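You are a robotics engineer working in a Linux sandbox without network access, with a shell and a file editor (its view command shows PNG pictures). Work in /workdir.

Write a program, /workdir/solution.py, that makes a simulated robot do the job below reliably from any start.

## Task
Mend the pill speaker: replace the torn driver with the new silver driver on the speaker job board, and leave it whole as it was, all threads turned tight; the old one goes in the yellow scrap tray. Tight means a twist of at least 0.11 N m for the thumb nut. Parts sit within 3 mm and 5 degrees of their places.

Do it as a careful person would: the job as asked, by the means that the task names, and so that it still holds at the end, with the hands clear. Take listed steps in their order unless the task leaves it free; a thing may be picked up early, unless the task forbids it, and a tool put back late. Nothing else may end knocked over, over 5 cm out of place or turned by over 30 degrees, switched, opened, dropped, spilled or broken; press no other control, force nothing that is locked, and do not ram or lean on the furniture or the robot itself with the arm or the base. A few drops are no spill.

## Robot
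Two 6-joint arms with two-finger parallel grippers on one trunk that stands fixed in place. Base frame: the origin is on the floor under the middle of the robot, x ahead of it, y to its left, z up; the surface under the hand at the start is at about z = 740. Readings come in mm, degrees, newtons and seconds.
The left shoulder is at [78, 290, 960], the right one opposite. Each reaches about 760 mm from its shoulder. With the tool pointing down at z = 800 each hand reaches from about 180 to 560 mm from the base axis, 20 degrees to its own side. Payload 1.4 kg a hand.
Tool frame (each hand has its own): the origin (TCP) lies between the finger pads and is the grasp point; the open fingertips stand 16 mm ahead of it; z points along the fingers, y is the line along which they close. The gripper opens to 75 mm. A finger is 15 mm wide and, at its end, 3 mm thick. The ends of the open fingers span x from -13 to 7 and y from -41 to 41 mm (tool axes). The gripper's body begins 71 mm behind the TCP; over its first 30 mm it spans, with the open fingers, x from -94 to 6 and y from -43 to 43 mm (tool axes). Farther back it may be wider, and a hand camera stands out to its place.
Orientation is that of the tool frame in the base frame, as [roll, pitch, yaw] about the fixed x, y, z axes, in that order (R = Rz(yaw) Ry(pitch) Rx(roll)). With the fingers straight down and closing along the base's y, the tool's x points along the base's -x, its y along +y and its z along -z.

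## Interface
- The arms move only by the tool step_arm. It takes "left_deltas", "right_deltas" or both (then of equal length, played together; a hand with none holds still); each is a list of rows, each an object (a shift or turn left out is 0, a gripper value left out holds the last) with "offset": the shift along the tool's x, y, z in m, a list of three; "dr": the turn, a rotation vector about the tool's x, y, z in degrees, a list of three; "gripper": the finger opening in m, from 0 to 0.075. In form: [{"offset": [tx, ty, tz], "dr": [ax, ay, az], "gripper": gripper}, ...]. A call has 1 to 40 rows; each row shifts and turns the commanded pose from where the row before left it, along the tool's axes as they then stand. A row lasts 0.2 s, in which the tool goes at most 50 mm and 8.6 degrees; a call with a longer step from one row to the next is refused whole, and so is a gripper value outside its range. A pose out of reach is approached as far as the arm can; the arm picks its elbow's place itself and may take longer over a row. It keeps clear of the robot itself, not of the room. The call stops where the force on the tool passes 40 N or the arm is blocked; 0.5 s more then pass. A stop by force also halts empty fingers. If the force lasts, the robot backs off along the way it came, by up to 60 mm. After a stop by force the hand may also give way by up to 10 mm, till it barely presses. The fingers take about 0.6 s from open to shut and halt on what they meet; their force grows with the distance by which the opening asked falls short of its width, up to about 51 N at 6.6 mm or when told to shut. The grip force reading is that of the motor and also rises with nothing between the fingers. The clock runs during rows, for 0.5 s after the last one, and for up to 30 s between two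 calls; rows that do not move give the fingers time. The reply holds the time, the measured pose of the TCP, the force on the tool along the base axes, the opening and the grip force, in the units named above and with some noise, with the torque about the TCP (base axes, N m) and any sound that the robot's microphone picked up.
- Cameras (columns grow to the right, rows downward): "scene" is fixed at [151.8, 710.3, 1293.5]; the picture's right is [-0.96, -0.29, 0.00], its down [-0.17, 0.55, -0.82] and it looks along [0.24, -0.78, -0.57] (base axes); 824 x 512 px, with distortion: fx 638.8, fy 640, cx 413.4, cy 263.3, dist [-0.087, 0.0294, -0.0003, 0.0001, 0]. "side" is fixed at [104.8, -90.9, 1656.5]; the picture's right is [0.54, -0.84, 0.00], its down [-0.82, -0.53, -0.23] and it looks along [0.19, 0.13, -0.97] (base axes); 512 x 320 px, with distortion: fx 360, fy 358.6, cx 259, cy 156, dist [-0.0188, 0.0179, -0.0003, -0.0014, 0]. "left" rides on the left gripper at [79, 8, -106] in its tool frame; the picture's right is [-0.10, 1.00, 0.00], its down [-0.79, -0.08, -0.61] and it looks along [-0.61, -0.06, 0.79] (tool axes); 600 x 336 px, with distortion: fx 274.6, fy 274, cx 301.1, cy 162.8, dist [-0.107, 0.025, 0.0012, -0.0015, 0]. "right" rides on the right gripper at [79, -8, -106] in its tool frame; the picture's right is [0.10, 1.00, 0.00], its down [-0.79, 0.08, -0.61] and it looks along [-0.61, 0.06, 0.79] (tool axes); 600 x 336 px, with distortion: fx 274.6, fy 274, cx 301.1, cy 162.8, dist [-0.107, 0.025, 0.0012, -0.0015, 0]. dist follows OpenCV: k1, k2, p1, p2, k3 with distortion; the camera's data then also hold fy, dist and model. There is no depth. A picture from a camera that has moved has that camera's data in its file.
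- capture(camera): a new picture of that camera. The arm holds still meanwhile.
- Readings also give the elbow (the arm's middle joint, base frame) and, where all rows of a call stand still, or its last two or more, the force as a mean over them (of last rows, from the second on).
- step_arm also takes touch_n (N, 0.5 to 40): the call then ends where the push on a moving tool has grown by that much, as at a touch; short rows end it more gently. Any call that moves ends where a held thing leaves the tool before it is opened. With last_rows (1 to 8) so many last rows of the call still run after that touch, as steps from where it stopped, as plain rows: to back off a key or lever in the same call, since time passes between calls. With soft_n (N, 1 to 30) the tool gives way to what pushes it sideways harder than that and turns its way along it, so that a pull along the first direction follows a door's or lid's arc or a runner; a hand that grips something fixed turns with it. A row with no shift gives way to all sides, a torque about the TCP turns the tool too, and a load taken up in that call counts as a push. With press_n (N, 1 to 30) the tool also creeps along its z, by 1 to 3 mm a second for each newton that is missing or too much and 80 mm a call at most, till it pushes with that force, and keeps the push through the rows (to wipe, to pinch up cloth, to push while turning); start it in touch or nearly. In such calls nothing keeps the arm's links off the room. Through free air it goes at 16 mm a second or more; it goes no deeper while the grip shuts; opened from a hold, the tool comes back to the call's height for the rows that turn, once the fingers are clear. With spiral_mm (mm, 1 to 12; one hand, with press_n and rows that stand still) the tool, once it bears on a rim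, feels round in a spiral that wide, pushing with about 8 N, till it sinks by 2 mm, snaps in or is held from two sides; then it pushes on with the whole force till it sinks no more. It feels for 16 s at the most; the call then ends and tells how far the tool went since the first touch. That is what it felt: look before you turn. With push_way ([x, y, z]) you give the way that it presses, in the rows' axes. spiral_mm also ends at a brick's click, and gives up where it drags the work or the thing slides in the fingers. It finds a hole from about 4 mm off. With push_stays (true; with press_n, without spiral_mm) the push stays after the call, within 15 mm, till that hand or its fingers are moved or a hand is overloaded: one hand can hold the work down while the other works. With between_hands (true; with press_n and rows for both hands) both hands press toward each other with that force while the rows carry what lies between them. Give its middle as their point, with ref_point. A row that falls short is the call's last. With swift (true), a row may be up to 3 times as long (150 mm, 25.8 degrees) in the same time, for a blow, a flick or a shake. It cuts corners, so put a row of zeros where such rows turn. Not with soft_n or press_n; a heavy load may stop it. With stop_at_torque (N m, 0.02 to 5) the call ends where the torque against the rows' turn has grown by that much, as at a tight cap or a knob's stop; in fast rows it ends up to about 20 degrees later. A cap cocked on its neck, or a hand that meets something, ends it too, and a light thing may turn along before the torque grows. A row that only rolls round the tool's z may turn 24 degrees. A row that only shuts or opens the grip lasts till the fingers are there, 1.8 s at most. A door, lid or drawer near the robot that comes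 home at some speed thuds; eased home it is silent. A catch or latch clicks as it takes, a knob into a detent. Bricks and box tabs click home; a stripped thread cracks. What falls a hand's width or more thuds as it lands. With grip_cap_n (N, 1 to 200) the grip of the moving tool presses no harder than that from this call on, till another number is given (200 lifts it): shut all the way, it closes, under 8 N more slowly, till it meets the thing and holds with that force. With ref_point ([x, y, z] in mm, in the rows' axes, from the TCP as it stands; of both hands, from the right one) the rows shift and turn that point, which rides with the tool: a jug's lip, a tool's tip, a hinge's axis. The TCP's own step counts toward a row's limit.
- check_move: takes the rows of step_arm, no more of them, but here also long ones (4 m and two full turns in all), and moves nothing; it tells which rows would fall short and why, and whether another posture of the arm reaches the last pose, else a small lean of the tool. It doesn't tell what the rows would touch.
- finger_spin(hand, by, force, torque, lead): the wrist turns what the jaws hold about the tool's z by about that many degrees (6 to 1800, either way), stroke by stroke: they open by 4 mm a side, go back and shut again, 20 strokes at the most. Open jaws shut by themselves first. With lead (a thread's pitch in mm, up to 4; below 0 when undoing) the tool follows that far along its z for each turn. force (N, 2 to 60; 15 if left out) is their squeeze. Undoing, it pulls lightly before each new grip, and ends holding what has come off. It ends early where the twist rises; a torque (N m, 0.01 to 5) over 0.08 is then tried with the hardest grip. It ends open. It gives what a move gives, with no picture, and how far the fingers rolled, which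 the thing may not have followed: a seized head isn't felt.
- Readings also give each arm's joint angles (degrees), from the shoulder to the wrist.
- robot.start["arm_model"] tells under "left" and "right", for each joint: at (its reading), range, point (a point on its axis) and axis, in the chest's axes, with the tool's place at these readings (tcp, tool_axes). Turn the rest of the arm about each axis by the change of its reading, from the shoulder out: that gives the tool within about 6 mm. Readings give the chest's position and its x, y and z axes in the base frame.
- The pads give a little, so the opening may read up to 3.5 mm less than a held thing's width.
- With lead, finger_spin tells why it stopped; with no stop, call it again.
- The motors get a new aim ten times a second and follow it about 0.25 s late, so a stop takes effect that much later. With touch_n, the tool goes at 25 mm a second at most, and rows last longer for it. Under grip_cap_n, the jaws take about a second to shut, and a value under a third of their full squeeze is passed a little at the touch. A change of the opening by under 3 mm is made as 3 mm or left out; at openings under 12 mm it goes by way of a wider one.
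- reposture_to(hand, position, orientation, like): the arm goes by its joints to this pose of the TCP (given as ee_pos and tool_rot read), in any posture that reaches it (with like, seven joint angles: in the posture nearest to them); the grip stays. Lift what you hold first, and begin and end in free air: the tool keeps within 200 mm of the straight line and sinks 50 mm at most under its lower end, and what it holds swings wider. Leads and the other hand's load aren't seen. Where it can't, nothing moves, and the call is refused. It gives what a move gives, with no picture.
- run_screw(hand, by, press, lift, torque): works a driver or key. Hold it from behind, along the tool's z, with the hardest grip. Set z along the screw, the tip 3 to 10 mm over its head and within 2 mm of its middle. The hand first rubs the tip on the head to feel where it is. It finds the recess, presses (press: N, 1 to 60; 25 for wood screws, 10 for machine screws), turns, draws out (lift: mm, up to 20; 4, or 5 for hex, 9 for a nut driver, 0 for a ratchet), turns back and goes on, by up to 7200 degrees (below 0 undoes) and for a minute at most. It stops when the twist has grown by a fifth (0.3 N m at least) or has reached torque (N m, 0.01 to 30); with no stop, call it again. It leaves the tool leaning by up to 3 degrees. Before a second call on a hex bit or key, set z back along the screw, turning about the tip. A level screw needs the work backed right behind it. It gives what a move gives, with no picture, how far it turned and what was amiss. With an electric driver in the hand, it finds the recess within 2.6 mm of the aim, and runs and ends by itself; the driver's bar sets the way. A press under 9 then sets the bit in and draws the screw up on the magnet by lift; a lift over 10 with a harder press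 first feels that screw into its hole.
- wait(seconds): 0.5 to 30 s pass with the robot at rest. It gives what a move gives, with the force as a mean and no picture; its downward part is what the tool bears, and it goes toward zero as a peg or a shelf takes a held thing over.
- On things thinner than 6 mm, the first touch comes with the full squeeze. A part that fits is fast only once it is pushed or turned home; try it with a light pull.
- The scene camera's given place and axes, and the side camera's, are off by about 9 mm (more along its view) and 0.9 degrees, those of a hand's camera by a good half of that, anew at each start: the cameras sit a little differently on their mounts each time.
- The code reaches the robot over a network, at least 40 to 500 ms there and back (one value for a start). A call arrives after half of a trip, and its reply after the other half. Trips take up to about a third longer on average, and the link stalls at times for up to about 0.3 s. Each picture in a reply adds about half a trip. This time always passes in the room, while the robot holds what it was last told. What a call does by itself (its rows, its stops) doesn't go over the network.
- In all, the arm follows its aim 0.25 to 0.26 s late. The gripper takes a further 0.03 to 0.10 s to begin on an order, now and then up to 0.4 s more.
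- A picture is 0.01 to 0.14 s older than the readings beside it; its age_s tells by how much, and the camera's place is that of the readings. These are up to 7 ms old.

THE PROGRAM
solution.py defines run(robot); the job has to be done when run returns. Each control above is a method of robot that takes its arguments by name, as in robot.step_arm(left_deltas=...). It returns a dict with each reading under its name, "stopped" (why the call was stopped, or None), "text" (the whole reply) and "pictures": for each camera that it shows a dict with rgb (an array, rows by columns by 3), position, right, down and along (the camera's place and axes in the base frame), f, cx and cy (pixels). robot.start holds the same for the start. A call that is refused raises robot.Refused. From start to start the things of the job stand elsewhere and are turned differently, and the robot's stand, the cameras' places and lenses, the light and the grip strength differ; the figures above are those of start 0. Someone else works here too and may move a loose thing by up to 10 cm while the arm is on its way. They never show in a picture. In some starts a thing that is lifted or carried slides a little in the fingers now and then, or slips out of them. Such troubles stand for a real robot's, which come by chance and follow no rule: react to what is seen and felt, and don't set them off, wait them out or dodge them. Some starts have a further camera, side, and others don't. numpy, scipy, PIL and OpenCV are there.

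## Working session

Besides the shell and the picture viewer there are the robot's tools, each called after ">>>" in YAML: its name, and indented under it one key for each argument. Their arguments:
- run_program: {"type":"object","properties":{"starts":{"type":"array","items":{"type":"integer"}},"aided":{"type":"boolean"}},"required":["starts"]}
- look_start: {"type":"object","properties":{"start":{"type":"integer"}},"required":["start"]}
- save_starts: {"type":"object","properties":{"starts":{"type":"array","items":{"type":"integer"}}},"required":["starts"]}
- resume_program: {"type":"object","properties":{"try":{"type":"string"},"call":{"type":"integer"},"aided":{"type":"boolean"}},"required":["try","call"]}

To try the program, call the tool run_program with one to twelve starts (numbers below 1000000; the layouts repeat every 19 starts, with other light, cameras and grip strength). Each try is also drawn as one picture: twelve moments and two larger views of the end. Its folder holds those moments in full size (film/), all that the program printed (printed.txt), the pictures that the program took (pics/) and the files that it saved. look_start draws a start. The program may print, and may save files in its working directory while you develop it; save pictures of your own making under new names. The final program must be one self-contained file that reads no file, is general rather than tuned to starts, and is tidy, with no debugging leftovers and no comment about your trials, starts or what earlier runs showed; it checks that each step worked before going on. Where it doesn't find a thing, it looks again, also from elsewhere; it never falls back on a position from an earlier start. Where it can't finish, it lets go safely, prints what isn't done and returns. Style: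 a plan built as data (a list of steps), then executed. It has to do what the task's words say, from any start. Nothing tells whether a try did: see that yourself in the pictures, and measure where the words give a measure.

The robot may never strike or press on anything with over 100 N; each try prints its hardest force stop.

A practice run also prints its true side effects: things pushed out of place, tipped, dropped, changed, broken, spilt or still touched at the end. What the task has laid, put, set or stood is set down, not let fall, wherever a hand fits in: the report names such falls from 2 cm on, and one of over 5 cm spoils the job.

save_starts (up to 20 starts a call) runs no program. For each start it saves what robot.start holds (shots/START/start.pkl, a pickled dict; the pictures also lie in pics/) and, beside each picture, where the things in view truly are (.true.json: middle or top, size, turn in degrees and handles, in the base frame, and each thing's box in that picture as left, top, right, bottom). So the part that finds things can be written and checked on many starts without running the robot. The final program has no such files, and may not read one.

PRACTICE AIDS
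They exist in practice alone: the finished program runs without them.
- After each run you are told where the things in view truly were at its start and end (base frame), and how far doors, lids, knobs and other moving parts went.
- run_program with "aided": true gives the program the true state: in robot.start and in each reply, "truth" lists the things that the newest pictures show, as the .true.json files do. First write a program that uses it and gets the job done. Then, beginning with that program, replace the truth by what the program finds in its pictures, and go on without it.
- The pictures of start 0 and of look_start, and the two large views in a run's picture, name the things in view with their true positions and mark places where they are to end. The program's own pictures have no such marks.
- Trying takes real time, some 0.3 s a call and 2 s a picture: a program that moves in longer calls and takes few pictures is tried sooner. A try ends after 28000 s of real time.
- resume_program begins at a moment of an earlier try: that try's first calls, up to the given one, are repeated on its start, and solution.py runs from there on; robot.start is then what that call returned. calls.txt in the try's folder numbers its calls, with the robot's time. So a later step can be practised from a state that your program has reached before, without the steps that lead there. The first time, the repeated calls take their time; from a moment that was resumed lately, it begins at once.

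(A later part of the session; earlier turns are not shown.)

```bash
cd /workdir && wc -l src/*.py && cat src/60_skills.py
```

```text
   134 src/10_geom.py
   195 src/20_view.py
   133 src/25_fit.py
    40 src/27_map.py
   267 src/30_arm.py
   102 src/40_parts.py
   155 src/50_bench.py
   394 src/52_eyes.py
   205 src/55_plan.py
   455 src/60_skills.py
   158 src/70_job.py
   178 src/dev.py
  2416 total


# ---------------------------------------------------------------- handling

SWEEP = np.cumsum([0, 8, 16] + [22] * 8 + [16, 10, 5, 2.0])
SWEEP = SWEEP / SWEEP[-1]
HALF_STROKE, PITCH, THREAD = 108, 0.8, 5.0
TIGHT = 0.22    # N m
PHASES = np.linspace(0, 6 * np.pi, 49)
RADII = 4.5 * np.minimum(np.sqrt(PHASES / PHASES[-1]), PHASES[::-1])
SPIRAL = at(RADII * np.cos(PHASES), RADII * np.sin(PHASES), -PHASES / 10, 1.6 * np.sin(4 * PHASES))
ZIGZAG = at(np.interp(range(81), [0, 8, 24, 40, 56, 72, 80], [0, 14, -14, 14, -14, 14, 0]), 6 * np.sin(np.arange(81) * 1.06), -2)


class Hands(Planner):
    """Taking, setting down and fitting parts."""

    def pick(self, part, way):
        """Look at a part, grip it and lift it free."""
        arm, housed, (across, opening) = way.arm, self.housed(part), way.jaws or (part.across, part.opening)
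        for _ in range(3):
            before = self.where(part)
            self.travel(arm, raised(before @ way.grasp, part.hover), grip=opening)
            self.see(arm.look(), self.speaker if part.seated else part)
            if norm(gap(before, self.where(part))[:2]) < 6:
                break
        pose = self.where(part)
        goal, on_board = pose @ way.grasp, part.tips <= 0 and not housed
        drop = part.hover - 14 if part.size[2] > 30 else 18
        arm.approach(raised(goal, drop), 1.5, drop)
        if not (part.seated or self.sees(arm.look(), part) and norm(gap(pose, part.pose)[:2]) < 6):
            raise Trouble(f"the {part.name} isn't between the fingers")
        arm.onward(arm.pose[2, 3] - goal[2, 3] + 6 * on_board, 5)
        if norm(gap(goal, arm.pose)[:3]) > 3.5:
            arm.move(raised(goal, -4 * on_board), speed=3, free=False)
        if arm.pose[2, 3] - goal[2, 3] > 5:
            self.barred.append((arm.side, goal))
            raise Trouble(f"the fingers meet something beside the {part.name}")
        self.close_on(arm, part, across)
        part.held = inv(arm.pose) @ pose
        part.held[1, 3] -= placed(part.held, [0, 0, part.tips + 8])[1]
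        if part.round and on_board and tilt_of(-goal) < 5:
            part.held[2, 3] = 16
        arm.part, part.seated, part.sag = part, False, 0.0
        self.see_held(arm, fresh=True)
        arm.load[2] = part.weight
        arm.rise(part.entry + 12 if housed else 8 if part is self.speaker else 16, speed=4, free=False)

    @staticmethod
    def close_on(arm, part, across):
        arm.grip(0, part.force)
        if not -3.5 < arm.width - across < 2:
            raise Trouble(f"the fingers missed the {part.name}")

    def let_go(self, arm, part):
        """Ease the push, open and rise."""
        arm.load[:] = 0
        arm.part = part.held = None
        arm.send(arm.pushing(arm.joints, 0 * UP) + [{"gripper": min(75, arm.width + 11) / 1000}], rest=0)
        top = arm.pose[2, 3] + part.hover + 3
        arm.rise(part.size[2] - part.tips + 12, rest=0)
        arm.rise(top - arm.pose[2, 3], speed=35, grip=part.opening)

    def settle(self, part):
        """The part needs no spot kept for it any more."""
        part.spot, self.pending = None, [other for other in self.pending if other is not part]

    def put(self, arm, spot, host=None):
        """Set the held part down at a pose, on the board or in a host."""
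        part = arm.part
        self.travel(arm, raised(spot @ inv(part.held), 10 if part is self.speaker else 22 + part.sag))
        view, shown = self.see_held(arm)
        if host is not None:
            before = host.pose
            self.see(view, host)
            spot = levelled(host.pose @ inv(before) @ spot, spot[2, 3])
        goal = spot @ inv(part.held)
        if part.sag:    # in a light grip, it levels itself as it comes down
            arm.grip(0, 15)
        arm.move(raised(goal, 8), speed=6, free=False)
        if arm.pose[2, 3] - goal[2, 3] < 18 + part.sag:
            arm.load[2] = -1.5
            arm.move(raised(goal, -2), speed=3, free=False)
        if part is not self.speaker and arm.pose[2, 3] - goal[2, 3] > (8 if shown else 18):
            self.clutter.append((spot, np.array(part.size[:2]) / 2 + 25 * (not part.long), self.where(part)[2, 3]))
            raise Trouble(f"something lies under the {part.name}")
        part.pose = levelled(self.where(part), spot[2, 3])
        self.settle(part)
        self.let_go(arm, part)
        if not self.sees(arm.look(), part):
            self.visit(arm, part)

    def set_aside(self, arm):
        """Set the held part down where it can be taken up again."""
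        part, grasp = arm.part, inv(arm.part.held)
        taker = {"held": Way(EASY, arm, raised(grasp, max(0, -placed(grasp, [0, 0, 16])[2])), None)}
        givers = part is not self.speaker and self.givers(part) or taker
        way = (self.resting_place(part, taker, givers) or self.resting_place(part, taker, givers, False)
               or self.resting_place(part, taker, taker, False))
        if way is None:
            raise Trouble(f"there is no room for the {part.name}")
        self.put(arm, way.pose)

    def take_up(self, part):
        """Take a part so that it can be set aside, or else the part that is most in the way; returns the arm."""
        spot = self.where(part)[None, :3, 3]
        gaps = {other: self.room(spot, blocks_of(other, other.pose)) for other in self.loose() if other.entry}
        for thing in [part] + sorted((other for other in gaps if gaps[other] < 60 and other is not part), key=gaps.get):
            givers = self.givers(thing)
            way = self.resting_place(thing, self.takers(thing), givers) or self.last_resort(thing, givers)
            if way is not None:
                self.pick(thing, way)
                thing.held = inv(righted(inv(thing.held)))
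                self.clutter += [(at(*spot[0]), (50, 50), BOARD + 1)] * (thing is not part)
                return way.arm
        raise Trouble(f"no hand can take the {part.name}")

    def fetch(self, part):
        """Take a part so that it can go where it belongs, changing hand or grasp on the board if need be."""
        for _ in range(3):
            takers, givers = self.takers(part), self.givers(part)
            way = self.direct(takers, givers)
            relay = self.resting_place(part, takers, givers) if way is not None and way.ease < 6 else None
            if way is not None and (relay is None or relay.ease < way.ease + 4):
                self.pick(part, way)
                return way
            clutter = list(self.clutter)
            self.set_aside(self.take_up(part))
            self.clutter = clutter
        raise Trouble(f"no hand can bring the {part.name} to its place")

    def carry_speaker(self, place):
        (way,), ease = self.carries(place[None])
        if ease[0] < -10:
            raise Trouble("no hand can move the speaker")
        self.pick(self.speaker, way)
        self.put(way.arm, place)

    @staticmethod
    def wiggle(arm, goal):
        """Let the held part rest lightly on what stops it while it spirals and swings over a goal, then lower it."""
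        part = arm.part
        arm.load[2] = part.weight - 1.5
        arm.move(*raised(goal @ part.held, arm.pose[2, 3] - goal[2, 3]) @ SPIRAL @ inv(part.held), speed=6, rest=0)
        arm.move(goal, speed=3, free=False)

    def asides(self, arm, hover, target):
        """Poses near one over a target from which the camera sees past the held part; where it can be, on both sides."""
        part = arm.part
        if abs(wrapped(heading_of(hover) - yaw_of(self.speaker.pose), 180)) < 45 and not part.round:
            poses = hover @ at(-10, [82, -82] - arm.mount[1, 3], -10)
            ease = np.minimum(self.reach(arm, poses, self.blocks(self.speaker), arm.width),
                              self.room(placed_all(poses @ part.held, part.hull()), BODY) - 5)
            if ease.max() > 0:
                return poses[ease > 0]
        else:
            pivot, ahead = pose_of(target, hover[:3, :3]), hover @ at(-16 - part.size[1] / 2, 0, -10)
            poses = np.array([nudged(pivot, np.r_[0, 0, 0, -lean * hover[:3, 1]]) @ inv(pivot) @ ahead for lean in (0, 5, 10)])
        poses = self.cleared(arm, poses)
        return [poses[arm.solve(poses)[1].clip(None, 35).argmax()]]

    def see_past(self, arm, poses):
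        """See the held part and the speaker from one pose or two; the speaker is taken to stand between the two finds."""
        part, finds = arm.part, []
        for pose in poses:
            self.travel(arm, pose)
            view, shown = self.see_held(arm)
            if not shown or part.round and part.held[2, 3] > 19:
                raise Trouble(f"the {part.name} has moved in the fingers")
            self.see(view, self.speaker)
            finds.append(self.speaker.pose)
        self.speaker.pose = nudged(finds[0], gap(finds[0], finds[-1]) / 2)

    def insert(self, arm, seat, entry):
        """Lower the held part onto a pose in the housing; it is free of the housing entry mm higher."""
        part, clear = arm.part, max(entry + 8, STUD_TOP + 12 - seat[2, 3])

        def goal():
            return self.speaker.pose @ seat @ inv(part.held)

        def height():
            return arm.pose[2, 3] - goal()[2, 3]

        for slack in part.slack + np.array([0, 0, 1, 2]):
            self.see_past(arm, self.asides(arm, raised(goal(), clear), (self.speaker.pose @ seat)[:3, 3]))
            arm.move(raised(goal(), clear + 5), speed=15)
            arm.approach(raised(goal(), entry + 4), 0.5, entry + 4)
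            planned = goal()
            self.see_held(arm)
            if norm(gap(planned, goal())[:2]) > 2:
                arm.approach(raised(goal(), entry + 4), 0.5, entry + 4)
            # A flat part would tip in the fingers if it went far down one stud while it missed the other.
            arm.onward(height() + 3 - entry * part.flat)
            if height() > slack:
                self.wiggle(arm, goal())
            if height() < slack:
                return
            arm.load[2] = part.weight
            arm.move(raised(arm.pose, 15), speed=5, free=False)
        raise Trouble(f"the {part.name} doesn't go into its place")

    @staticmethod
    def jostle(arm):
        """Let the gasket lie loose between the fingers and nudge it about, so that it drops over the drivers' rims."""
        part = arm.part
        middle = levelled(part.pose, BOARD + part.seat[2, 3])
        arm.load[:] = 0
        arm.send(arm.pushing(arm.joints, 0 * UP) + [{"gripper": (part.across + 3) / 1000}], rest=0)
        poses, arm.part, part.held = middle @ ZIGZAG @ inv(part.held), None, None
        arm.move(*poses, speed=20, free=False)

    def fit(self, part):
        """Fetch a part, put it into its seat and see that it sits there."""
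        way = self.fetch(part)
        arm, seat = way.arm, part.seat @ at(yaw=90 * round(yaw_of(inv(self.speaker.pose @ part.seat) @ way.pose) / 90))
        self.insert(arm, seat, part.entry)
        goal = self.speaker.pose @ seat @ inv(part.held)
        arm.load[2] = part.weight - 5
        arm.move(goal, speed=3, free=False)
        part.pose = self.where(part)
        if part is self.grille:
            arm.part, part.held, part.seated = None, None, True
            self.press(arm)
            return self.let_go(arm, part)
        if part.name == "gasket":
            self.jostle(arm)
        self.let_go(arm, part)
        found = self.match(arm.look(), part, self.speaker.pose @ seat, (3, 3, 2, 2, 2, 3),
                           others=self.speaker.pose @ perches(seat) if part.flat else ())
        if found is not None:
            part.pose = found
        if found is None or not self.sits(part):
            raise Trouble(f"the {part.name} doesn't sit right")

    # -- the grille

    @staticmethod
    def press(arm):
        joints = arm.joints
        for force in (12, 22, 31, 15, 2):
            arm.send(arm.pushing(joints, -force * UP))

    def stance(self, holder, frame):
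        """The poses of the holding and the pulling hand, and the share of outward pull, that keep the arms apart."""
        puller = holder.other
        for hold, pull in STANCES:
            joints = {holder: holder.solve(frame @ hold)[0], puller: puller.solve(frame @ at(-3) @ pull)[0]}
            for share in (0.04, 0.16, 0.28):
                way = UP + (share - 0.03) * frame[:3, 0]
                if all(self.keep_clear(joints, {holder: 0 * UP, puller: force * way}) for force in (32, 23, 14, 2)):
                    return hold, pull, share
        return *STANCES[-1], 0.4

    def draw_apart(self, holder, outward):
        """Push down with one hand and draw up with the other, harder and harder, till the grille comes."""
        puller = holder.other
        joints, start = {arm: arm.joints for arm in self.arms}, puller.pose
        for pull in range(8, 33, 3):
            heard = self.push_both(joints, {holder: -min(pull + 8, 33) * UP - pull * outward, puller: pull * (UP + outward)})
            jump = puller.pose[2, 3] - start[2, 3]
            if "pop" in heard or jump > 5 + 0.3 * pull:
                eased = {**joints, puller: puller.joints if jump > 15 else puller.solve(raised(start, 15))[0]}
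                if "snap" not in self.push_both(eased, {holder: -3 * UP, puller: 3 * UP}):
                    return holder.grip(75)
        self.push_both(joints, {arm: 0 * UP for arm in self.arms})
        raise Trouble("the grille doesn't come off")

    def pull_grille(self):
        """One hand keeps the housing down while the other draws the grille off; returns that arm."""
        grille, (_, holder, _) = self.grille, self.pull()
        puller = holder.other
        self.visit(self.worker, self.speaker)
        frame = levelled(self.pull()[2], BOARD)
        self.park(self.worker)
        hold, pull, share = self.stance(holder, frame)
        for arm, over, pose in ((holder, HOLD_OUT @ hold, frame @ hold), (puller, PULL_OUT @ pull, frame @ pull)):
            self.cross(arm, frame @ over, grip=75)
            arm.approach(frame @ raised(over, -8), 2, 30)
            arm.move(pose, speed=10, free=False)
            if norm(gap(pose, arm.pose)[:3]) > 7:
                raise Trouble("the fingers meet something beside the speaker")
        for arm in (holder, puller):
            self.close_on(arm, grille, grille.across)
        before = puller.pose
        self.draw_apart(holder, share * frame[:3, 0])
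        # The grille's far end is kept down by the other hand, so it turns in the fingers as far as these spring up.
        jump = max(0, puller.pose[2, 3] - before[2, 3])
        holder.move(frame @ HOLD_OUT @ hold, speed=12, free=False)
        self.park(holder)
        if puller.unsure:
            puller.reset()
        puller.load[2] = grille.weight
        for height in (20 + jump, 50 + 1.4 * jump):
            puller.move(raised(before, height), speed=6, free=False)
            if puller.pose[2, 3] < before[2, 3] + height - 11:
                puller.move(before, speed=4, free=False)
                raise Trouble("the housing comes up with the grille")
        grille.held, grille.seated, grille.sag = inv(before) @ self.where(grille), False, 1.4 * jump + 1
        puller.part = grille
        return puller

    def press_home(self):
        """See how high the ends of the grille stand, and press on it till it is down."""
        arm, speaker = self.worker, self.speaker
        for _ in range(5):
            self.visit(arm, speaker)
            ends = placed(speaker.pose, [[100, 0, 0], [-100, 0, 0]])[:, 2] - BOARD
            if ends.max() < 2:
                return
            spot = placed(speaker.pose, [np.clip(15 * (ends[0] - ends[1]), -60, 60), 0, 76])
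            goal = hand_at(*spot, arm.bearing(spot))
            self.travel(arm, raised(goal, 25), grip=0)
            arm.move(raised(goal, -3), speed=5, free=False)
            self.press(arm)
            arm.move(raised(goal, 30), speed=8)
        raise Trouble("the grille doesn't go home")

    # -- nuts

    def nut_centre(self, nut):
        return placed(self.where(nut), [0, 0, 18 + np.clip(nut.rise, 0, THREAD)])

    def stroke(self, arm, nut, swing, grip, step=None, **options):
        """Set the grip, then turn the hand about a nut till it is so far off the arm's bearing, swiftly or by steps."""
        centre = self.nut_centre(nut)
        facing = arm.bearing(centre)
        first = wrapped(heading_of(arm.pose) - facing)
        shares = np.linspace(0, 1, int(abs(swing - first) / step) + 2) if step else SWEEP
        if grip < nut.across:
            nut.rise += PITCH * (swing - first) / 360
            end = np.r_[nut.home - nut.walk, self.nut_centre(nut)[2]]
        else:
            end = centre + nut.landing
        poses = hand_at(*(centre + np.outer(shares, end - centre)).T, facing + first + (swing - first) * shares)
        if arm.solve(poses)[1].min() < -12:
            self.place = None
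            raise Trouble(f"the {nut.name} is out of reach")
        rows, arm.unsure = [{"gripper": grip / 1000}] + arm.rows(arm.lead(poses)[1:], swift=not step), True
        return arm.send(rows, rest=0, **(options if step else {"swift": True}))

    def see_nut(self, arm, nut):
        """See a nut on its stud; the speaker is taken to have moved with it."""
        guess = raised(self.where(nut), np.clip(nut.rise, 0, THREAD))
        pose = self.match(arm.look(), nut, guess, (3, 3, 0.01, 0, 0, 0))
        if pose is None:
            raise Trouble(f"the {nut.name} isn't on its stud")
        self.speaker.pose = at(*(pose - guess)[:2, 3]) @ self.speaker.pose

    def over_nut(self, arm, nut, swing):
        """Put the open fingers round a nut on its stud."""
        facing = arm.bearing(self.nut_centre(nut))
        self.travel(arm, hand_at(*self.nut_centre(nut) + [0, 0, 45], facing), grip=36)
        self.see(arm.look(), self.speaker)
        arm.move(hand_at(*self.nut_centre(nut) + [0, 0, 27], facing + swing))
        try:
            self.see_nut(arm, nut)
        except Trouble:
            nut.pose = self.where(nut)
            nut.seated = not self.search(nut) or norm(gap(self.where(nut), nut.pose)[:2]) < 7
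            raise
        goal = hand_at(*self.nut_centre(nut), facing + swing)
        nut.begin(goal)
        arm.move(raised(goal, 12), goal, speed=8)

    def swing_back(self, arm, nut, swing):
        """Open, turn back and see the nut again; learn from it how to land on the nut and leave it in its place."""
        self.stroke(arm, nut, swing, 36)
        self.see_nut(arm, nut)
        centre = self.nut_centre(nut)
        nut.landing = np.clip(nut.landing - 0.6 * (arm.pose[:3, 3] - centre), -6, 6)
        nut.walk = np.clip(nut.walk + 0.4 * (centre[:2] - nut.home), -7, 7)

    def comes_off(self, arm, nut):
        """Lift the gripped nut, and see whether the plate stays behind."""
        here, speaker = arm.pose, self.speaker
        held = inv(here) @ at(*here[:2, 3], self.nut_centre(nut)[2] - 18)
        self.see(arm.look(), speaker)
        for lift in (26, 34):
            arm.move(raised(here, lift), speed=5, free=False)
            view = arm.look()
            view.hide(placed(view.tool @ held, nut.hull()), 4)
            pose = self.match(view, speaker, speaker.pose)
            if arm.width < nut.across - 2.3:
                raise Trouble(f"the {nut.name} has slipped out of the fingers")
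            if arm.pose[2, 3] > here[2, 3] + 16:
                if pose is None or norm(gap(speaker.pose, pose)[:3]) > 5:
                    break
                nut.held, nut.seated, arm.part = held, False, nut
                self.see_held(arm, fresh=True)
                return True
        arm.move(here, speed=4, free=False)
        return False

    def unscrew(self, nut):
        """Turn a nut off its stud; returns the arm that holds it."""
        arm = self.worker
        self.over_nut(arm, nut, -HALF_STROKE)
        if nut.rise > THREAD:   # if it is off its thread already, turning would jam it
            arm.grip(17)
            if self.comes_off(arm, nut):
                return arm
        for _ in range(18):
            self.stroke(arm, nut, HALF_STROKE, 17)
            if nut.rise > THREAD and self.comes_off(arm, nut):
                return arm
            self.swing_back(arm, nut, -HALF_STROKE)
        raise Trouble(f"the {nut.name} doesn't come off")

    def start_nut(self, nut):
        """Fetch a nut, set it on its stud and turn it onto the thread under a light push."""
        arm = self.fetch(nut).arm
        heading = arm.bearing((self.speaker.pose @ nut.seat)[:3, 3]) + HALF_STROKE - 8
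        self.insert(arm, nut.seat @ at(z=3, yaw=heading - heading_of(self.speaker.pose @ inv(nut.held))), 7)
        arm.load[2], arm.part = -2, None
        nut.held, nut.seated, nut.rise = None, True, THREAD
        nut.begin(self.where(nut))
        self.stroke(arm, nut, -HALF_STROKE, 17, 7)
        arm.load[2] = 0

    def screw(self, nut):
        """Turn a nut down its stud till it is tight."""
        arm, idle = self.worker, [0.1]
        if nut.seated:
            self.over_nut(arm, nut, HALF_STROKE)
        else:
            self.start_nut(nut)
            self.swing_back(arm, nut, HALF_STROKE)
        for _ in range(20):
            if nut.rise > 0.95:
                self.stroke(arm, nut, -HALF_STROKE, 17)
                idle.append(arm.twist)
            else:
                arm.grip(0, 40)
                if self.stroke(arm, nut, 32 - HALF_STROKE, 0, 5, stop_at_torque=0.1) and self.tighten(arm, np.median(idle)):
                    self.let_go(arm, nut)
                    return self.search(self.speaker)
            self.swing_back(arm, nut, HALF_STROKE)
        raise Trouble(f"the {nut.name} doesn't get tight")

    def tighten(self, arm, idle):
        """Bear down and turn on in small steps; returns whether the twist came, or grew enough to turn the housing."""
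        start, yaws, tight = arm.pose, [], False
        room = HALF_STROKE + wrapped(heading_of(start) - arm.bearing(start[:3, 3]))
        arm.load[2] = -6
        for turn in np.arange(0, min(60, room - 2), 4):
            arm.send(arm.rows(arm.lead(start @ at(yaw=turn + np.array([0, 2, 4])))[1:]))
            twist = arm.twist - idle
            if 0.08 < twist < TIGHT and self.sees(arm.look(), self.speaker):
                yaws.append(yaw_of(self.speaker.pose))
            tight = twist >= TIGHT or len(yaws) > 2 and wrapped(yaws[0] - yaws[-1]) > 5
            if tight:
                break
        arm.load[2] = 0
        arm.grip(30)    # before the twist is eased, which might turn the nut back
        return tight
```

```bash
cd /workdir && cat src/55_plan.py && cat exp/e50.py && cat src/dev.py | head -120
```

```text
# ---------------------------------------------------------------- choosing places, arms and grasps

Way = namedtuple("Way", "ease arm grasp pose jaws", defaults=[None])     # jaws: width and opening, if not as usual
# The two hands at the grille, in the speaker's frame: as close together as they can be, and farther apart.
STANCES = [(hand_at(-38 - 3 * k, 0, 18, 0, 30), hand_at(40 + 3 * k, 0, 51, 180, 49 + 2 * k)) for k in range(4)]
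(HOLD, PULL), HOLD_OUT, PULL_OUT = STANCES[0], at(-35, 0, 65), at(30, 0, 40)


def effort(start, poses):
    """What a carry from a pose to each of some poses costs, in units of ease."""
    return norm(poses[:, :2, 3] - start[:2, 3], axis=1) / 80 + abs(wrapped(yaw_of(poses) - yaw_of(start))) / 60


def righted(grasp):
    """A grasp at no more lean than the hand can have over the board; the part tips upright as it is let go."""
    lean = np.degrees(np.arctan2(-grasp[2, 0], -grasp[2, 2]))
    return grasp @ nudged(at(z=12), np.array([0, 0, 0, 0, lean - np.clip(lean, -36, 44), 0])) @ at(z=-12)


class Planner(Eyes):
    """Where the speaker is worked on, where its parts wait, and which hand takes them how."""

    def __init__(self, robot):
        super().__init__(robot)
        self.pending = [self.parts[name] for name in ("grille", "gasket", "plate", "torn driver", "new driver",
                                                      "first nut", "second nut")]     # these may yet need a spot
        self.horizon = 655      # so far from its shoulder, an arm can still look into the grille's holes

    def spots(self, part, blocks):
        """The free poses for a part on the board, and the room round each."""
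        (pose, half), step = self.board, 15 if part.long else 20
        grid = np.meshgrid(*(np.arange(-size, size, step) for size in half), np.arange(0, 360, 15 if part.long else 30))
        poses, (spine, radius) = pose @ at(grid[0].ravel(), grid[1].ravel(), 0, grid[2].ravel()), part.spine()
        points = placed_all(poses, spine)
        room = np.minimum(self.room(points, blocks) - radius, self.inside(points).min(-1) - radius + 12)
        return poses[room > 4], room[room > 4]

    def ways(self, part, poses, host=None):
        """For each arm and grasp that can hold a part at one of the poses, in a host or on the board: the best."""
        blocks, housed, found = self.blocks(part, host), host is self.speaker, {}
        for arm in [self.worker] if housed else self.arms:
            for heading in part.headings:
                for lean in (0,) if housed else (0, 15, 28):
                    grasp = part.grasp(heading, lean)
                    ease = self.reach(arm, poses @ grasp, blocks, part.opening, part.hover) - lean / 4
                    if housed and "driver" in part.name:
                        ease[abs(wrapped(heading_of(poses @ grasp) - yaw_of(host.pose), 180)) > 45] = -90
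                    if ease.max() > -10:
                        found[arm.side, heading, lean] = Way(ease.max(), arm, grasp, poses[ease.argmax()])
        return found

    def takers(self, part):
        """The usual ways of taking a part from where it is."""
        if tilt_of(self.where(part)) > 8:
            return {}
        if part is self.grille and part.seated:
            _, holder, frame = self.pull()
            return {"pull": Way(EASY, holder.other, inv(self.where(part)) @ frame @ PULL, None)}
        return self.ways(part, self.where(part)[None], self.speaker if self.housed(part) else None)

    def givers(self, part):
        """The ways of bringing a part to where it belongs in the end."""
        if part.name == "torn driver":
            return self.ways(part, self.tray.pose @ at(z=4, yaw=np.arange(0, 360, 30)), self.tray)
        seat = self.parts["torn driver"].seat if part.seat is None else part.seat
        turns = [0] if part.long else np.arange(0, 360, 90)
        return self.ways(part, self.speaker.pose @ seat @ at(yaw=turns), self.speaker)

    def resting_place(self, part, takers, givers, kept=True):
        """The best spot that one of the takers reaches and one of the givers too, as a way; None if there is none.

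        With kept, it stays off the spots that are kept for other parts."""
        blocks = self.blocks(part, kept=kept)
        spots, room = self.spots(part, blocks)
        if not (len(spots) and takers and givers):
            return None
        tables = {}
        for key, way in {**takers, **givers}.items():
            tables[key] = self.reach(way.arm, spots @ way.grasp, blocks, part.opening, part.hover)
        there, onward = (np.array([np.minimum(way.ease, tables[key]) for key, way in ways.items()])
                         for ways in (takers, givers))
        ease = np.minimum(room, np.minimum(there.max(0), onward.max(0)))
        costs = effort(self.where(part), spots) + (0 if part.spot is None else effort(part.spot, spots).clip(0, 1.5))
        best = (ease + (room.clip(0, 45) + there.max(0) + onward.max(0)) / 8 - costs).argmax()
        way = list(takers.values())[there[:, best].argmax()]
        return way._replace(ease=ease[best], pose=spots[best]) if ease[best] > -10 else None

    def last_resort(self, part, givers):
        """A way of taking a part that lies badly, by any handle, leaning more and closer to things; or None."""
        blocks, found = self.blocks(part, self.housed(part) and self.speaker, unseen=False), []
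        leans = np.arange(-72, 97, 12) if tilt_of(self.where(part)) > 40 else np.arange(-24, 37, 12)
        for arm, (heading, along, across) in product(self.arms, part.handles()):
            grasps = np.array([part.grasp(heading, lean, along) for lean in leans])
            tools = self.where(part) @ grasps
            eases = self.reach(arm, tools, blocks, across + 13, part.hover)
            eases -= (abs(along) + abs(leans) + 200 * abs(tools[:, 2, 1])) / 15
            found.append(Way(eases.max(), arm, grasps[eases.argmax()], None, (across, across + 13)))
        return next((way for way in sorted(found, key=lambda way: -way.ease) if way.ease > -30
                     and self.resting_place(part, {"odd": Way(EASY, way.arm, righted(way.grasp), None)}, givers, False)), None)

    @staticmethod
    def direct(takers, givers):
        """The best way that both takes a part and brings it to its place, or None."""
        shared = [way._replace(ease=min(way.ease, takers[key].ease)) for key, way in givers.items() if key in takers]
        return max(shared, key=lambda way: way.ease, default=None)

    def allot(self, order):
        """Keep a spot for each part that will need one, in that order; returns the ease of the tightest."""
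        routes = []
        for part in order:
            givers = self.givers(part)
            makeshift = {key: way._replace(ease=-9) for key, way in givers.items() if not part.seated}
            routes.append((part, self.takers(part) or makeshift, givers))
        for _ in range(2):
            eases = [EASY]
            for part, takers, givers in routes:
                way = self.direct(takers, givers) if "driver" in part.name else None
                if way is None or way.ease < 6:
                    way = self.resting_place(part, takers, givers)
                    part.spot = None if way is None else way.pose
                    eases.append(-90 if way is None else way.ease if part.long else way.ease + 10)
                else:
                    part.spot = None
            if min(eases) >= EASY - 2 or min(eases) < -10:
                break
        return min(eases)

    def keep_spots(self, spots=None):
        for part in self.pending:
            part.spot = spots and spots[part.name]

    def kept_spots(self):
        return {part.name: part.spot for part in self.pending}

    def reallot(self):
        """See that the kept spots still do, else allot them anew in other orders; returns the ease of the tightest."""
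        long, small = ([part for part in self.pending if part.long == kind] for kind in (True, False))
        results = [(self.allot(self.pending), self.kept_spots())]
        for order in permutations(long):
            if results[-1][0] > 6:
                break
            self.keep_spots()
            results.append((self.allot([*order, *small]), self.kept_spots()))
        ease, spots = max(results, key=lambda result: result[0])
        self.keep_spots(spots)
        return ease

    def pulls(self, places):
        """For either arm as the holder: the ease of drawing the grille off at each place, and the frames for it."""
        blocks = self.blocks(self.speaker)
        for holder in self.arms:
            frames = places @ at(yaw=180 * (places[:, 1, 0] * holder.sign > 0))
            eases = [self.reach(holder, frames @ HOLD, blocks), self.reach(holder, frames @ HOLD_OUT @ HOLD, blocks) + 6,
                     self.reach(holder.other, frames @ PULL, blocks, hover=60),
                     self.reach(holder.other, frames @ PULL_OUT @ PULL, blocks) + 6]
            yield np.min(eases, 0), holder, frames

    def pull(self):
        options = [(ease[0], holder, frames[0]) for ease, holder, frames in self.pulls(self.speaker.pose[None])]
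        return max(options, key=lambda option: (option[0] > 0) * (30 * (option[1] is self.holder) + option[0]))

    def carries(self, places):
        """For each place, the best way of carrying the speaker there, and its ease."""
        speaker, blocks = self.speaker, self.blocks(self.speaker)
        ways = [way for way in self.takers(speaker).values() if way.arm.learned]
        table = np.array([np.minimum(way.ease, self.reach(way.arm, places @ way.grasp, blocks, hover=speaker.hover))
                          for way in ways] + [np.full(len(places), -90)])
        return [(ways + [None])[index] for index in table.argmax(0)], table.max(0)

    def choose_place(self):
        """Choose the place for the speaker, the arm that works in it, and the spots for its parts."""
        start, blocks = self.speaker.pose, self.blocks(self.speaker)
        places, room = self.spots(self.speaker, blocks)
        near = abs(wrapped(yaw_of(places) - yaw_of(start))) < 70
        places, room = np.vstack([start[None], places[near]]), np.r_[EASY, room[near]]
        costs = effort(start, places) + 3 * (np.arange(len(places)) > 0)
        room[1:] = np.minimum(room[1:], self.carries(places[1:])[1] + 12)
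        for arm in (arm for arm in self.arms if not arm.learned):
            room = np.minimum(room, (self.horizon - norm(places[:, :2, 3] - arm.chain.points[0, :2], axis=1)) / 2)
        studs = placed_all(places, np.array([[x, 0, 63] for x in STUDS])).reshape(-1, 3)
        pulls = [(ease, holder) for ease, holder, _ in self.pulls(places)] if self.grille in self.pending else [(EASY, None)]
        options = []
        for worker in self.arms:
            sweeps = self.reach(worker, hand_at(*studs.T, worker.bearing(studs)), blocks, 36, 47).reshape(-1, 2).min(1)
            for ease, holder in pulls:
                ease = np.minimum(np.minimum(room, sweeps), ease)
                options += [(ease[k] - costs[k], ease[k], k, worker, holder) for k in np.nonzero(ease > 3)[0]]
        tried = []
        for bound, ease, k, self.worker, self.holder in sorted(options, key=lambda option: -option[0]):
            if len(tried) == 14 or tried and bound < max(item[0] for item in tried) + 1:
                break
            if not any(effort(place, places[k:k + 1])[0] < 0.6 and roles == (self.worker, self.holder)
                       for _, place, roles, _ in tried):
                self.speaker.pose = places[k]
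                self.keep_spots()
                ease = min(ease, self.allot(self.pending))
                tried.append((ease - costs[k], places[k], (self.worker, self.holder), self.kept_spots()))
        self.speaker.pose = start
        if not tried:
            raise Trouble("there is no room to work on the speaker")
        _, place, (self.worker, self.holder), spots = max(tried, key=lambda item: item[0])
        self.keep_spots(spots)
        return place
def run(robot):
    b = self = wake(robot, '102_start109', 's04', 172)
    for a in b.arms: a.parked = False; a.aim = a.balance(a.joints, a.load)[0]
    b.speaker.pose = at(383, 126, BOARD, -104)
    out = open('pull.txt', 'w')
    def truth():
        b.robot.capture(camera='left')
        print([(t['foot_top_z']) for t in (tru(b.robot, 'grille'), tru(b.robot, 'housing')) if t], end=' ', file=out)
    try:
        holder, puller = b.left, b.right
        frame = b.speaker.pose
        for k, (force, share, more) in enumerate([(60, 0.04, 8), (60, .28, -4), (22, .28, 8), (11, .28, 8)]):
            outward = share * frame[:3, 0]
            if force < 60: holder.grip(66); holder.grip(0, force)
            print('\n', (force, share, more), 'c%d' % b.robot.calls, 'w%.1f' % holder.width, b.robot.last['left_finger_force'], end=' ', file=out)
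            joints, start = {arm: arm.joints for arm in self.arms}, puller.pose
            for p in range(11, 24, 3):
                heard = self.push_both(joints, {holder: -min(p + more, 33) * UP - p * outward, puller: p * (UP + outward)})
                print('%d:%.1f%s' % (p, puller.pose[2, 3] - start[2, 3], heard), end=' ', file=out, flush=True)
                if 'pop' in heard: break
            truth()
            if 'pop' in heard:
                eased = {**joints, puller: puller.solve(raised(start, 15))[0]}
                heard = self.push_both(eased, {holder: -3 * UP, puller: 3 * UP})
                print('eased %.1f%s' % (puller.pose[2, 3] - start[2, 3], heard), end=' ', file=out, flush=True); truth()
                for p in () if 'snap' in heard else (10, 18, 25, 30):
                    heard = self.push_both(joints, {holder: -3 * UP, puller: -p * UP})
                    if 'snap' in heard: print('snap', p, end='', file=out); break
            self.push_both(joints, {holder: -3 * UP, puller: -6 * UP})
    except Trouble as t: print(t)
    finally: out.flush(); finish()


# ---------------------------------------------------------------- development only
import pickle, io, zlib, traceback, sys, time as _time, builtins
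np.set_printoptions(precision=1, suppress=True, linewidth=200)
LOGF = None
def log(*a):
    global LOGF
    if LOGF is None: LOGF = open('log.txt', 'w')
    builtins.print(*a, file=LOGF, flush=True)
class Proxy:
    def __init__(s, robot, calls=0):
        s.r, s.start, s.Refused, s.calls, s.log, s.truth, s.time, s.last = robot, robot.start, robot.Refused, calls, [], {}, 0, robot.start
        s.keep(robot.start)
    def keep(s, rep):
        s.time = rep.get('time', s.time)
        if 'left_ee_pos' in rep: s.last = rep
        if rep.get('truth') is not None: s.truth = rep['truth']
    def __getattr__(s, name):
        if name.startswith('__') or name == 'r': raise AttributeError(name)
        f = getattr(s.r, name)
        def call(**kw):
            s.calls += 1
            rep = f(**kw); s.keep(rep)
            if name not in ('capture', 'check_move') and (rep.get('stopped') or extra(rep)): log('   !', s.calls, name, rep.get('stopped'), extra(rep))
            return rep
        return call
def extra(rep): return [l for l in rep['text'].split('\n') if l and not l.startswith(('right_', 'chest', 'left_', 'time', 'stops so')) and 'joints allow' not in l]
VIEWS, MOVES, FITS = [], [], []
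_look = Arm.look
def look(self):
    v = _look(self); v.call = self.robot.calls; v.truth = self.robot.truth; v.width = self.width
    d = {k: x for k, x in v.__dict__.items() if k not in ('log', 'rgb', 'free')}
    d['png'] = cv2.imencode('.png', v.rgb)[1]; d['bits'] = np.packbits(v.free)
    VIEWS.append(d); return v
Arm.look = look
def tru(robot, name, near=None):
    c = [t for t in robot.truth if name in t['name']]
    if near is not None: c.sort(key=lambda t: norm(np.array(t['centre'][:2]) - near[:2]))
    return c[0] if c else None
def short(t): return '%s %s %s %s' % (t['name'].split()[-1] if 'driver' != t['name'].split()[-1] else t['name'][:4], [round(x, 1) for x in t['centre']], round(t['yaw'], 1), t.get('tilt'))
def tr(robot, *only):
    log('    T:', '; '.join(short(t) for t in robot.truth if any(o in t['name'] for o in only)))
def dump(o, name):
    class Q(pickle.Pickler):
        def persistent_id(s, x):
            if isinstance(x, Proxy): return 'robot'
            if isinstance(x, type) and globals().get(x.__name__) is x and x.__name__ not in ('Rotation', 'cKDTree'): return 'class ' + x.__name__
    with open(name, 'wb') as f: Q(f).dump(o)
def load(name, robot=None):
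    class U(pickle.Unpickler):
        def persistent_load(s, i): return robot if i == 'robot' else globals()[i[6:]]
    return U(open(name, 'rb')).load()
def views(run):
    out = []
    for d in load('/workdir/runs/%s/views.pkl' % run):
        v = View.__new__(View); v.__dict__ = d
        if 'png' in d: v.rgb = cv2.imdecode(d['png'], 1); v.free = np.unpackbits(d['bits'])[:336 * 600].reshape(336, 600)
        out.append(v)
    return out
View.__getattr__ = lambda s, n: s.__dict__.setdefault('log', np.log(s.rgb.astype(np.float32) + 30)) if n == 'log' else object.__getattribute__(s, n)
def drawn(v, pose, solids, im=None, k=3, colour=(255, 0, 255)):
    if im is None: im = cv2.resize(v.rgb, None, fx=k, fy=k, interpolation=cv2.INTER_CUBIC)
    for s in solids:
        px = outline(v, pose, s)[1]
        for p, ok in zip(px, v.shows(px)):
            if ok: cv2.circle(im, tuple(np.round((p + .5) * k - .5).astype(int).tolist()), 1 if k > 1.9 else 0, colour, -1)
    return im
def crop(im, v, point, half=60, k=3):
    c = (v.pixels(point) * k).astype(int); h = half * k
    return np.pad(im, ((2 * h, 2 * h), (2 * h, 2 * h), (0, 0)))[max(c[1] + h, 0):max(c[1] + h, 0) + 2 * h, max(c[0] + h, 0):max(c[0] + h, 0) + 2 * h]
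_send = Arm.send
def send(self, rows, rest=1, **o):
    q0 = self.joints
    try: return _send(self, rows, rest, **o)
    finally:
        r = self.robot.last
        MOVES.append(dict(arm=self.side, call=self.robot.calls, t=self.robot.time, q0=q0, q=self.joints, aim=self.aim, way=getattr(self, 'way', None), n=len(rows), rest=rest, o=o, F=r[self.side + '_contact_force'], M=r[self.side + '_moment'], w=self.width, f=r[self.side + '_finger_force'], stop=r.get('stopped'), pose=self.pose, friction=self.friction, droop=self.droop,
                          who='/'.join(f.name for f in traceback.extract_stack()[-6:-1] if f.name not in ('attempt', 'run', 'traced', 'move'))))
Arm.send = send
_fit_shape, LAST, ALL = fit_shape, [None, 0], []
def fit_shape(*a, **k):
    LAST[:] = _fit_shape(*a, **k); ALL[:] = ALL[-3:] + [tuple(LAST)]; return tuple(LAST)
_match = Eyes.match
def match(self, view, part, guess, *a, **k):
    LAST[:] = None, 0
    pose = _match(self, view, part, guess, *a, **k)
    if isinstance(self.robot, Proxy):
        holes = self.shows_holes(part); got = pose if holes or pose is not None else LAST[0]; LAST[1] = next((g for p, g in ALL if p is pose), LAST[1]); ALL.clear()
        FITS.append(dict(call=view.call, name=part.name, guess=guess, pose=got, edges=[Edge(slab(230, 58, 29, part.size[2]))] if holes else self.edges(part), agree=LAST[1], free=np.packbits(view.free), a=a, k=k))
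        log('      c%d %s %s%s %s' % (view.call, view.arm[0], part.name, ' (held)' if part.held is not None else '', 'NONE' if pose is None else ''), *([] if got is None else [got[:3, 3], '%.1f' % yaw_of(got), 'd', gap(guess, got), 'ag %.2f' % LAST[1]]))
    return pose
Eyes.match = match
def trace(cls, *names):
    for name in names:
        def wrap(f, name=name):
            def traced(self, *a, **k):
                if not isinstance(self.robot, Proxy): return f(self, *a, **k)
                t0 = _time.process_time()
                what = [x.name if isinstance(x, Part) else x.side if isinstance(x, Arm) else '%s ease %.0f' % (x.arm.side, x.ease) if isinstance(x, Way) else '%s %.0f' % (x[:3, 3], yaw_of(x)) for x in a if isinstance(x, (Part, Arm, Way)) or isinstance(x, np.ndarray) and x.shape == (4, 4)]
                log('  %s c%d t%.0f' % (name, self.robot.calls, self.robot.time), *what)
                r = f(self, *a, **k)
                if name in ('search', 'reallot'): log('    ->', r, 'cpu %.1f' % (_time.process_time() - t0), *([a[0].pose[:3, 3], '%.0f' % yaw_of(a[0].pose)] if a else []))
                if name == 'choose_place': log('    ->', r[:2, 3], '%.0f' % yaw_of(r), 'worker', self.worker.side, 'holder', self.holder and self.holder.side, 'cpu %.1f' % (_time.process_time() - t0))
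                if name in ('put', 'fit', 'screw', 'press_home', 'unscrew'): tr(self.robot, 'nut', 'driver', 'plate', 'housing', 'grille')
                return r
            return traced
        setattr(cls, name, wrap(getattr(cls, name)))
trace(Hands, 'pick', 'put', 'insert', 'fit', 'pull_grille', 'press_home', 'unscrew', 'screw', 'start_nut', 'comes_off', 'choose_place', 'search', 'survey', 'reallot', 'learn_arms')
trace(Job, 'regroup')
_wiggle = Hands.wiggle
def wiggle(arm, middle):
    z = arm.pose[2, 3]; r = _wiggle(arm, middle); log('      c%d wiggle h %.1f %.1f %.1f' % (arm.robot.calls, z - middle[2, 3], MOVES[-2]['pose'][2, 3] - middle[2, 3], arm.pose[2, 3] - middle[2, 3])); return r
Hands.wiggle = staticmethod(wiggle)
_reset = Arm.reset
def reset(self):
    if not self.unsure: log('      c%d reset %s lag' % (self.robot.calls, self.side), self.aim - self.balance(self.joints, self.load)[0])
    _reset(self)
Arm.reset = reset
_calibrate = Eyes.calibrate
```

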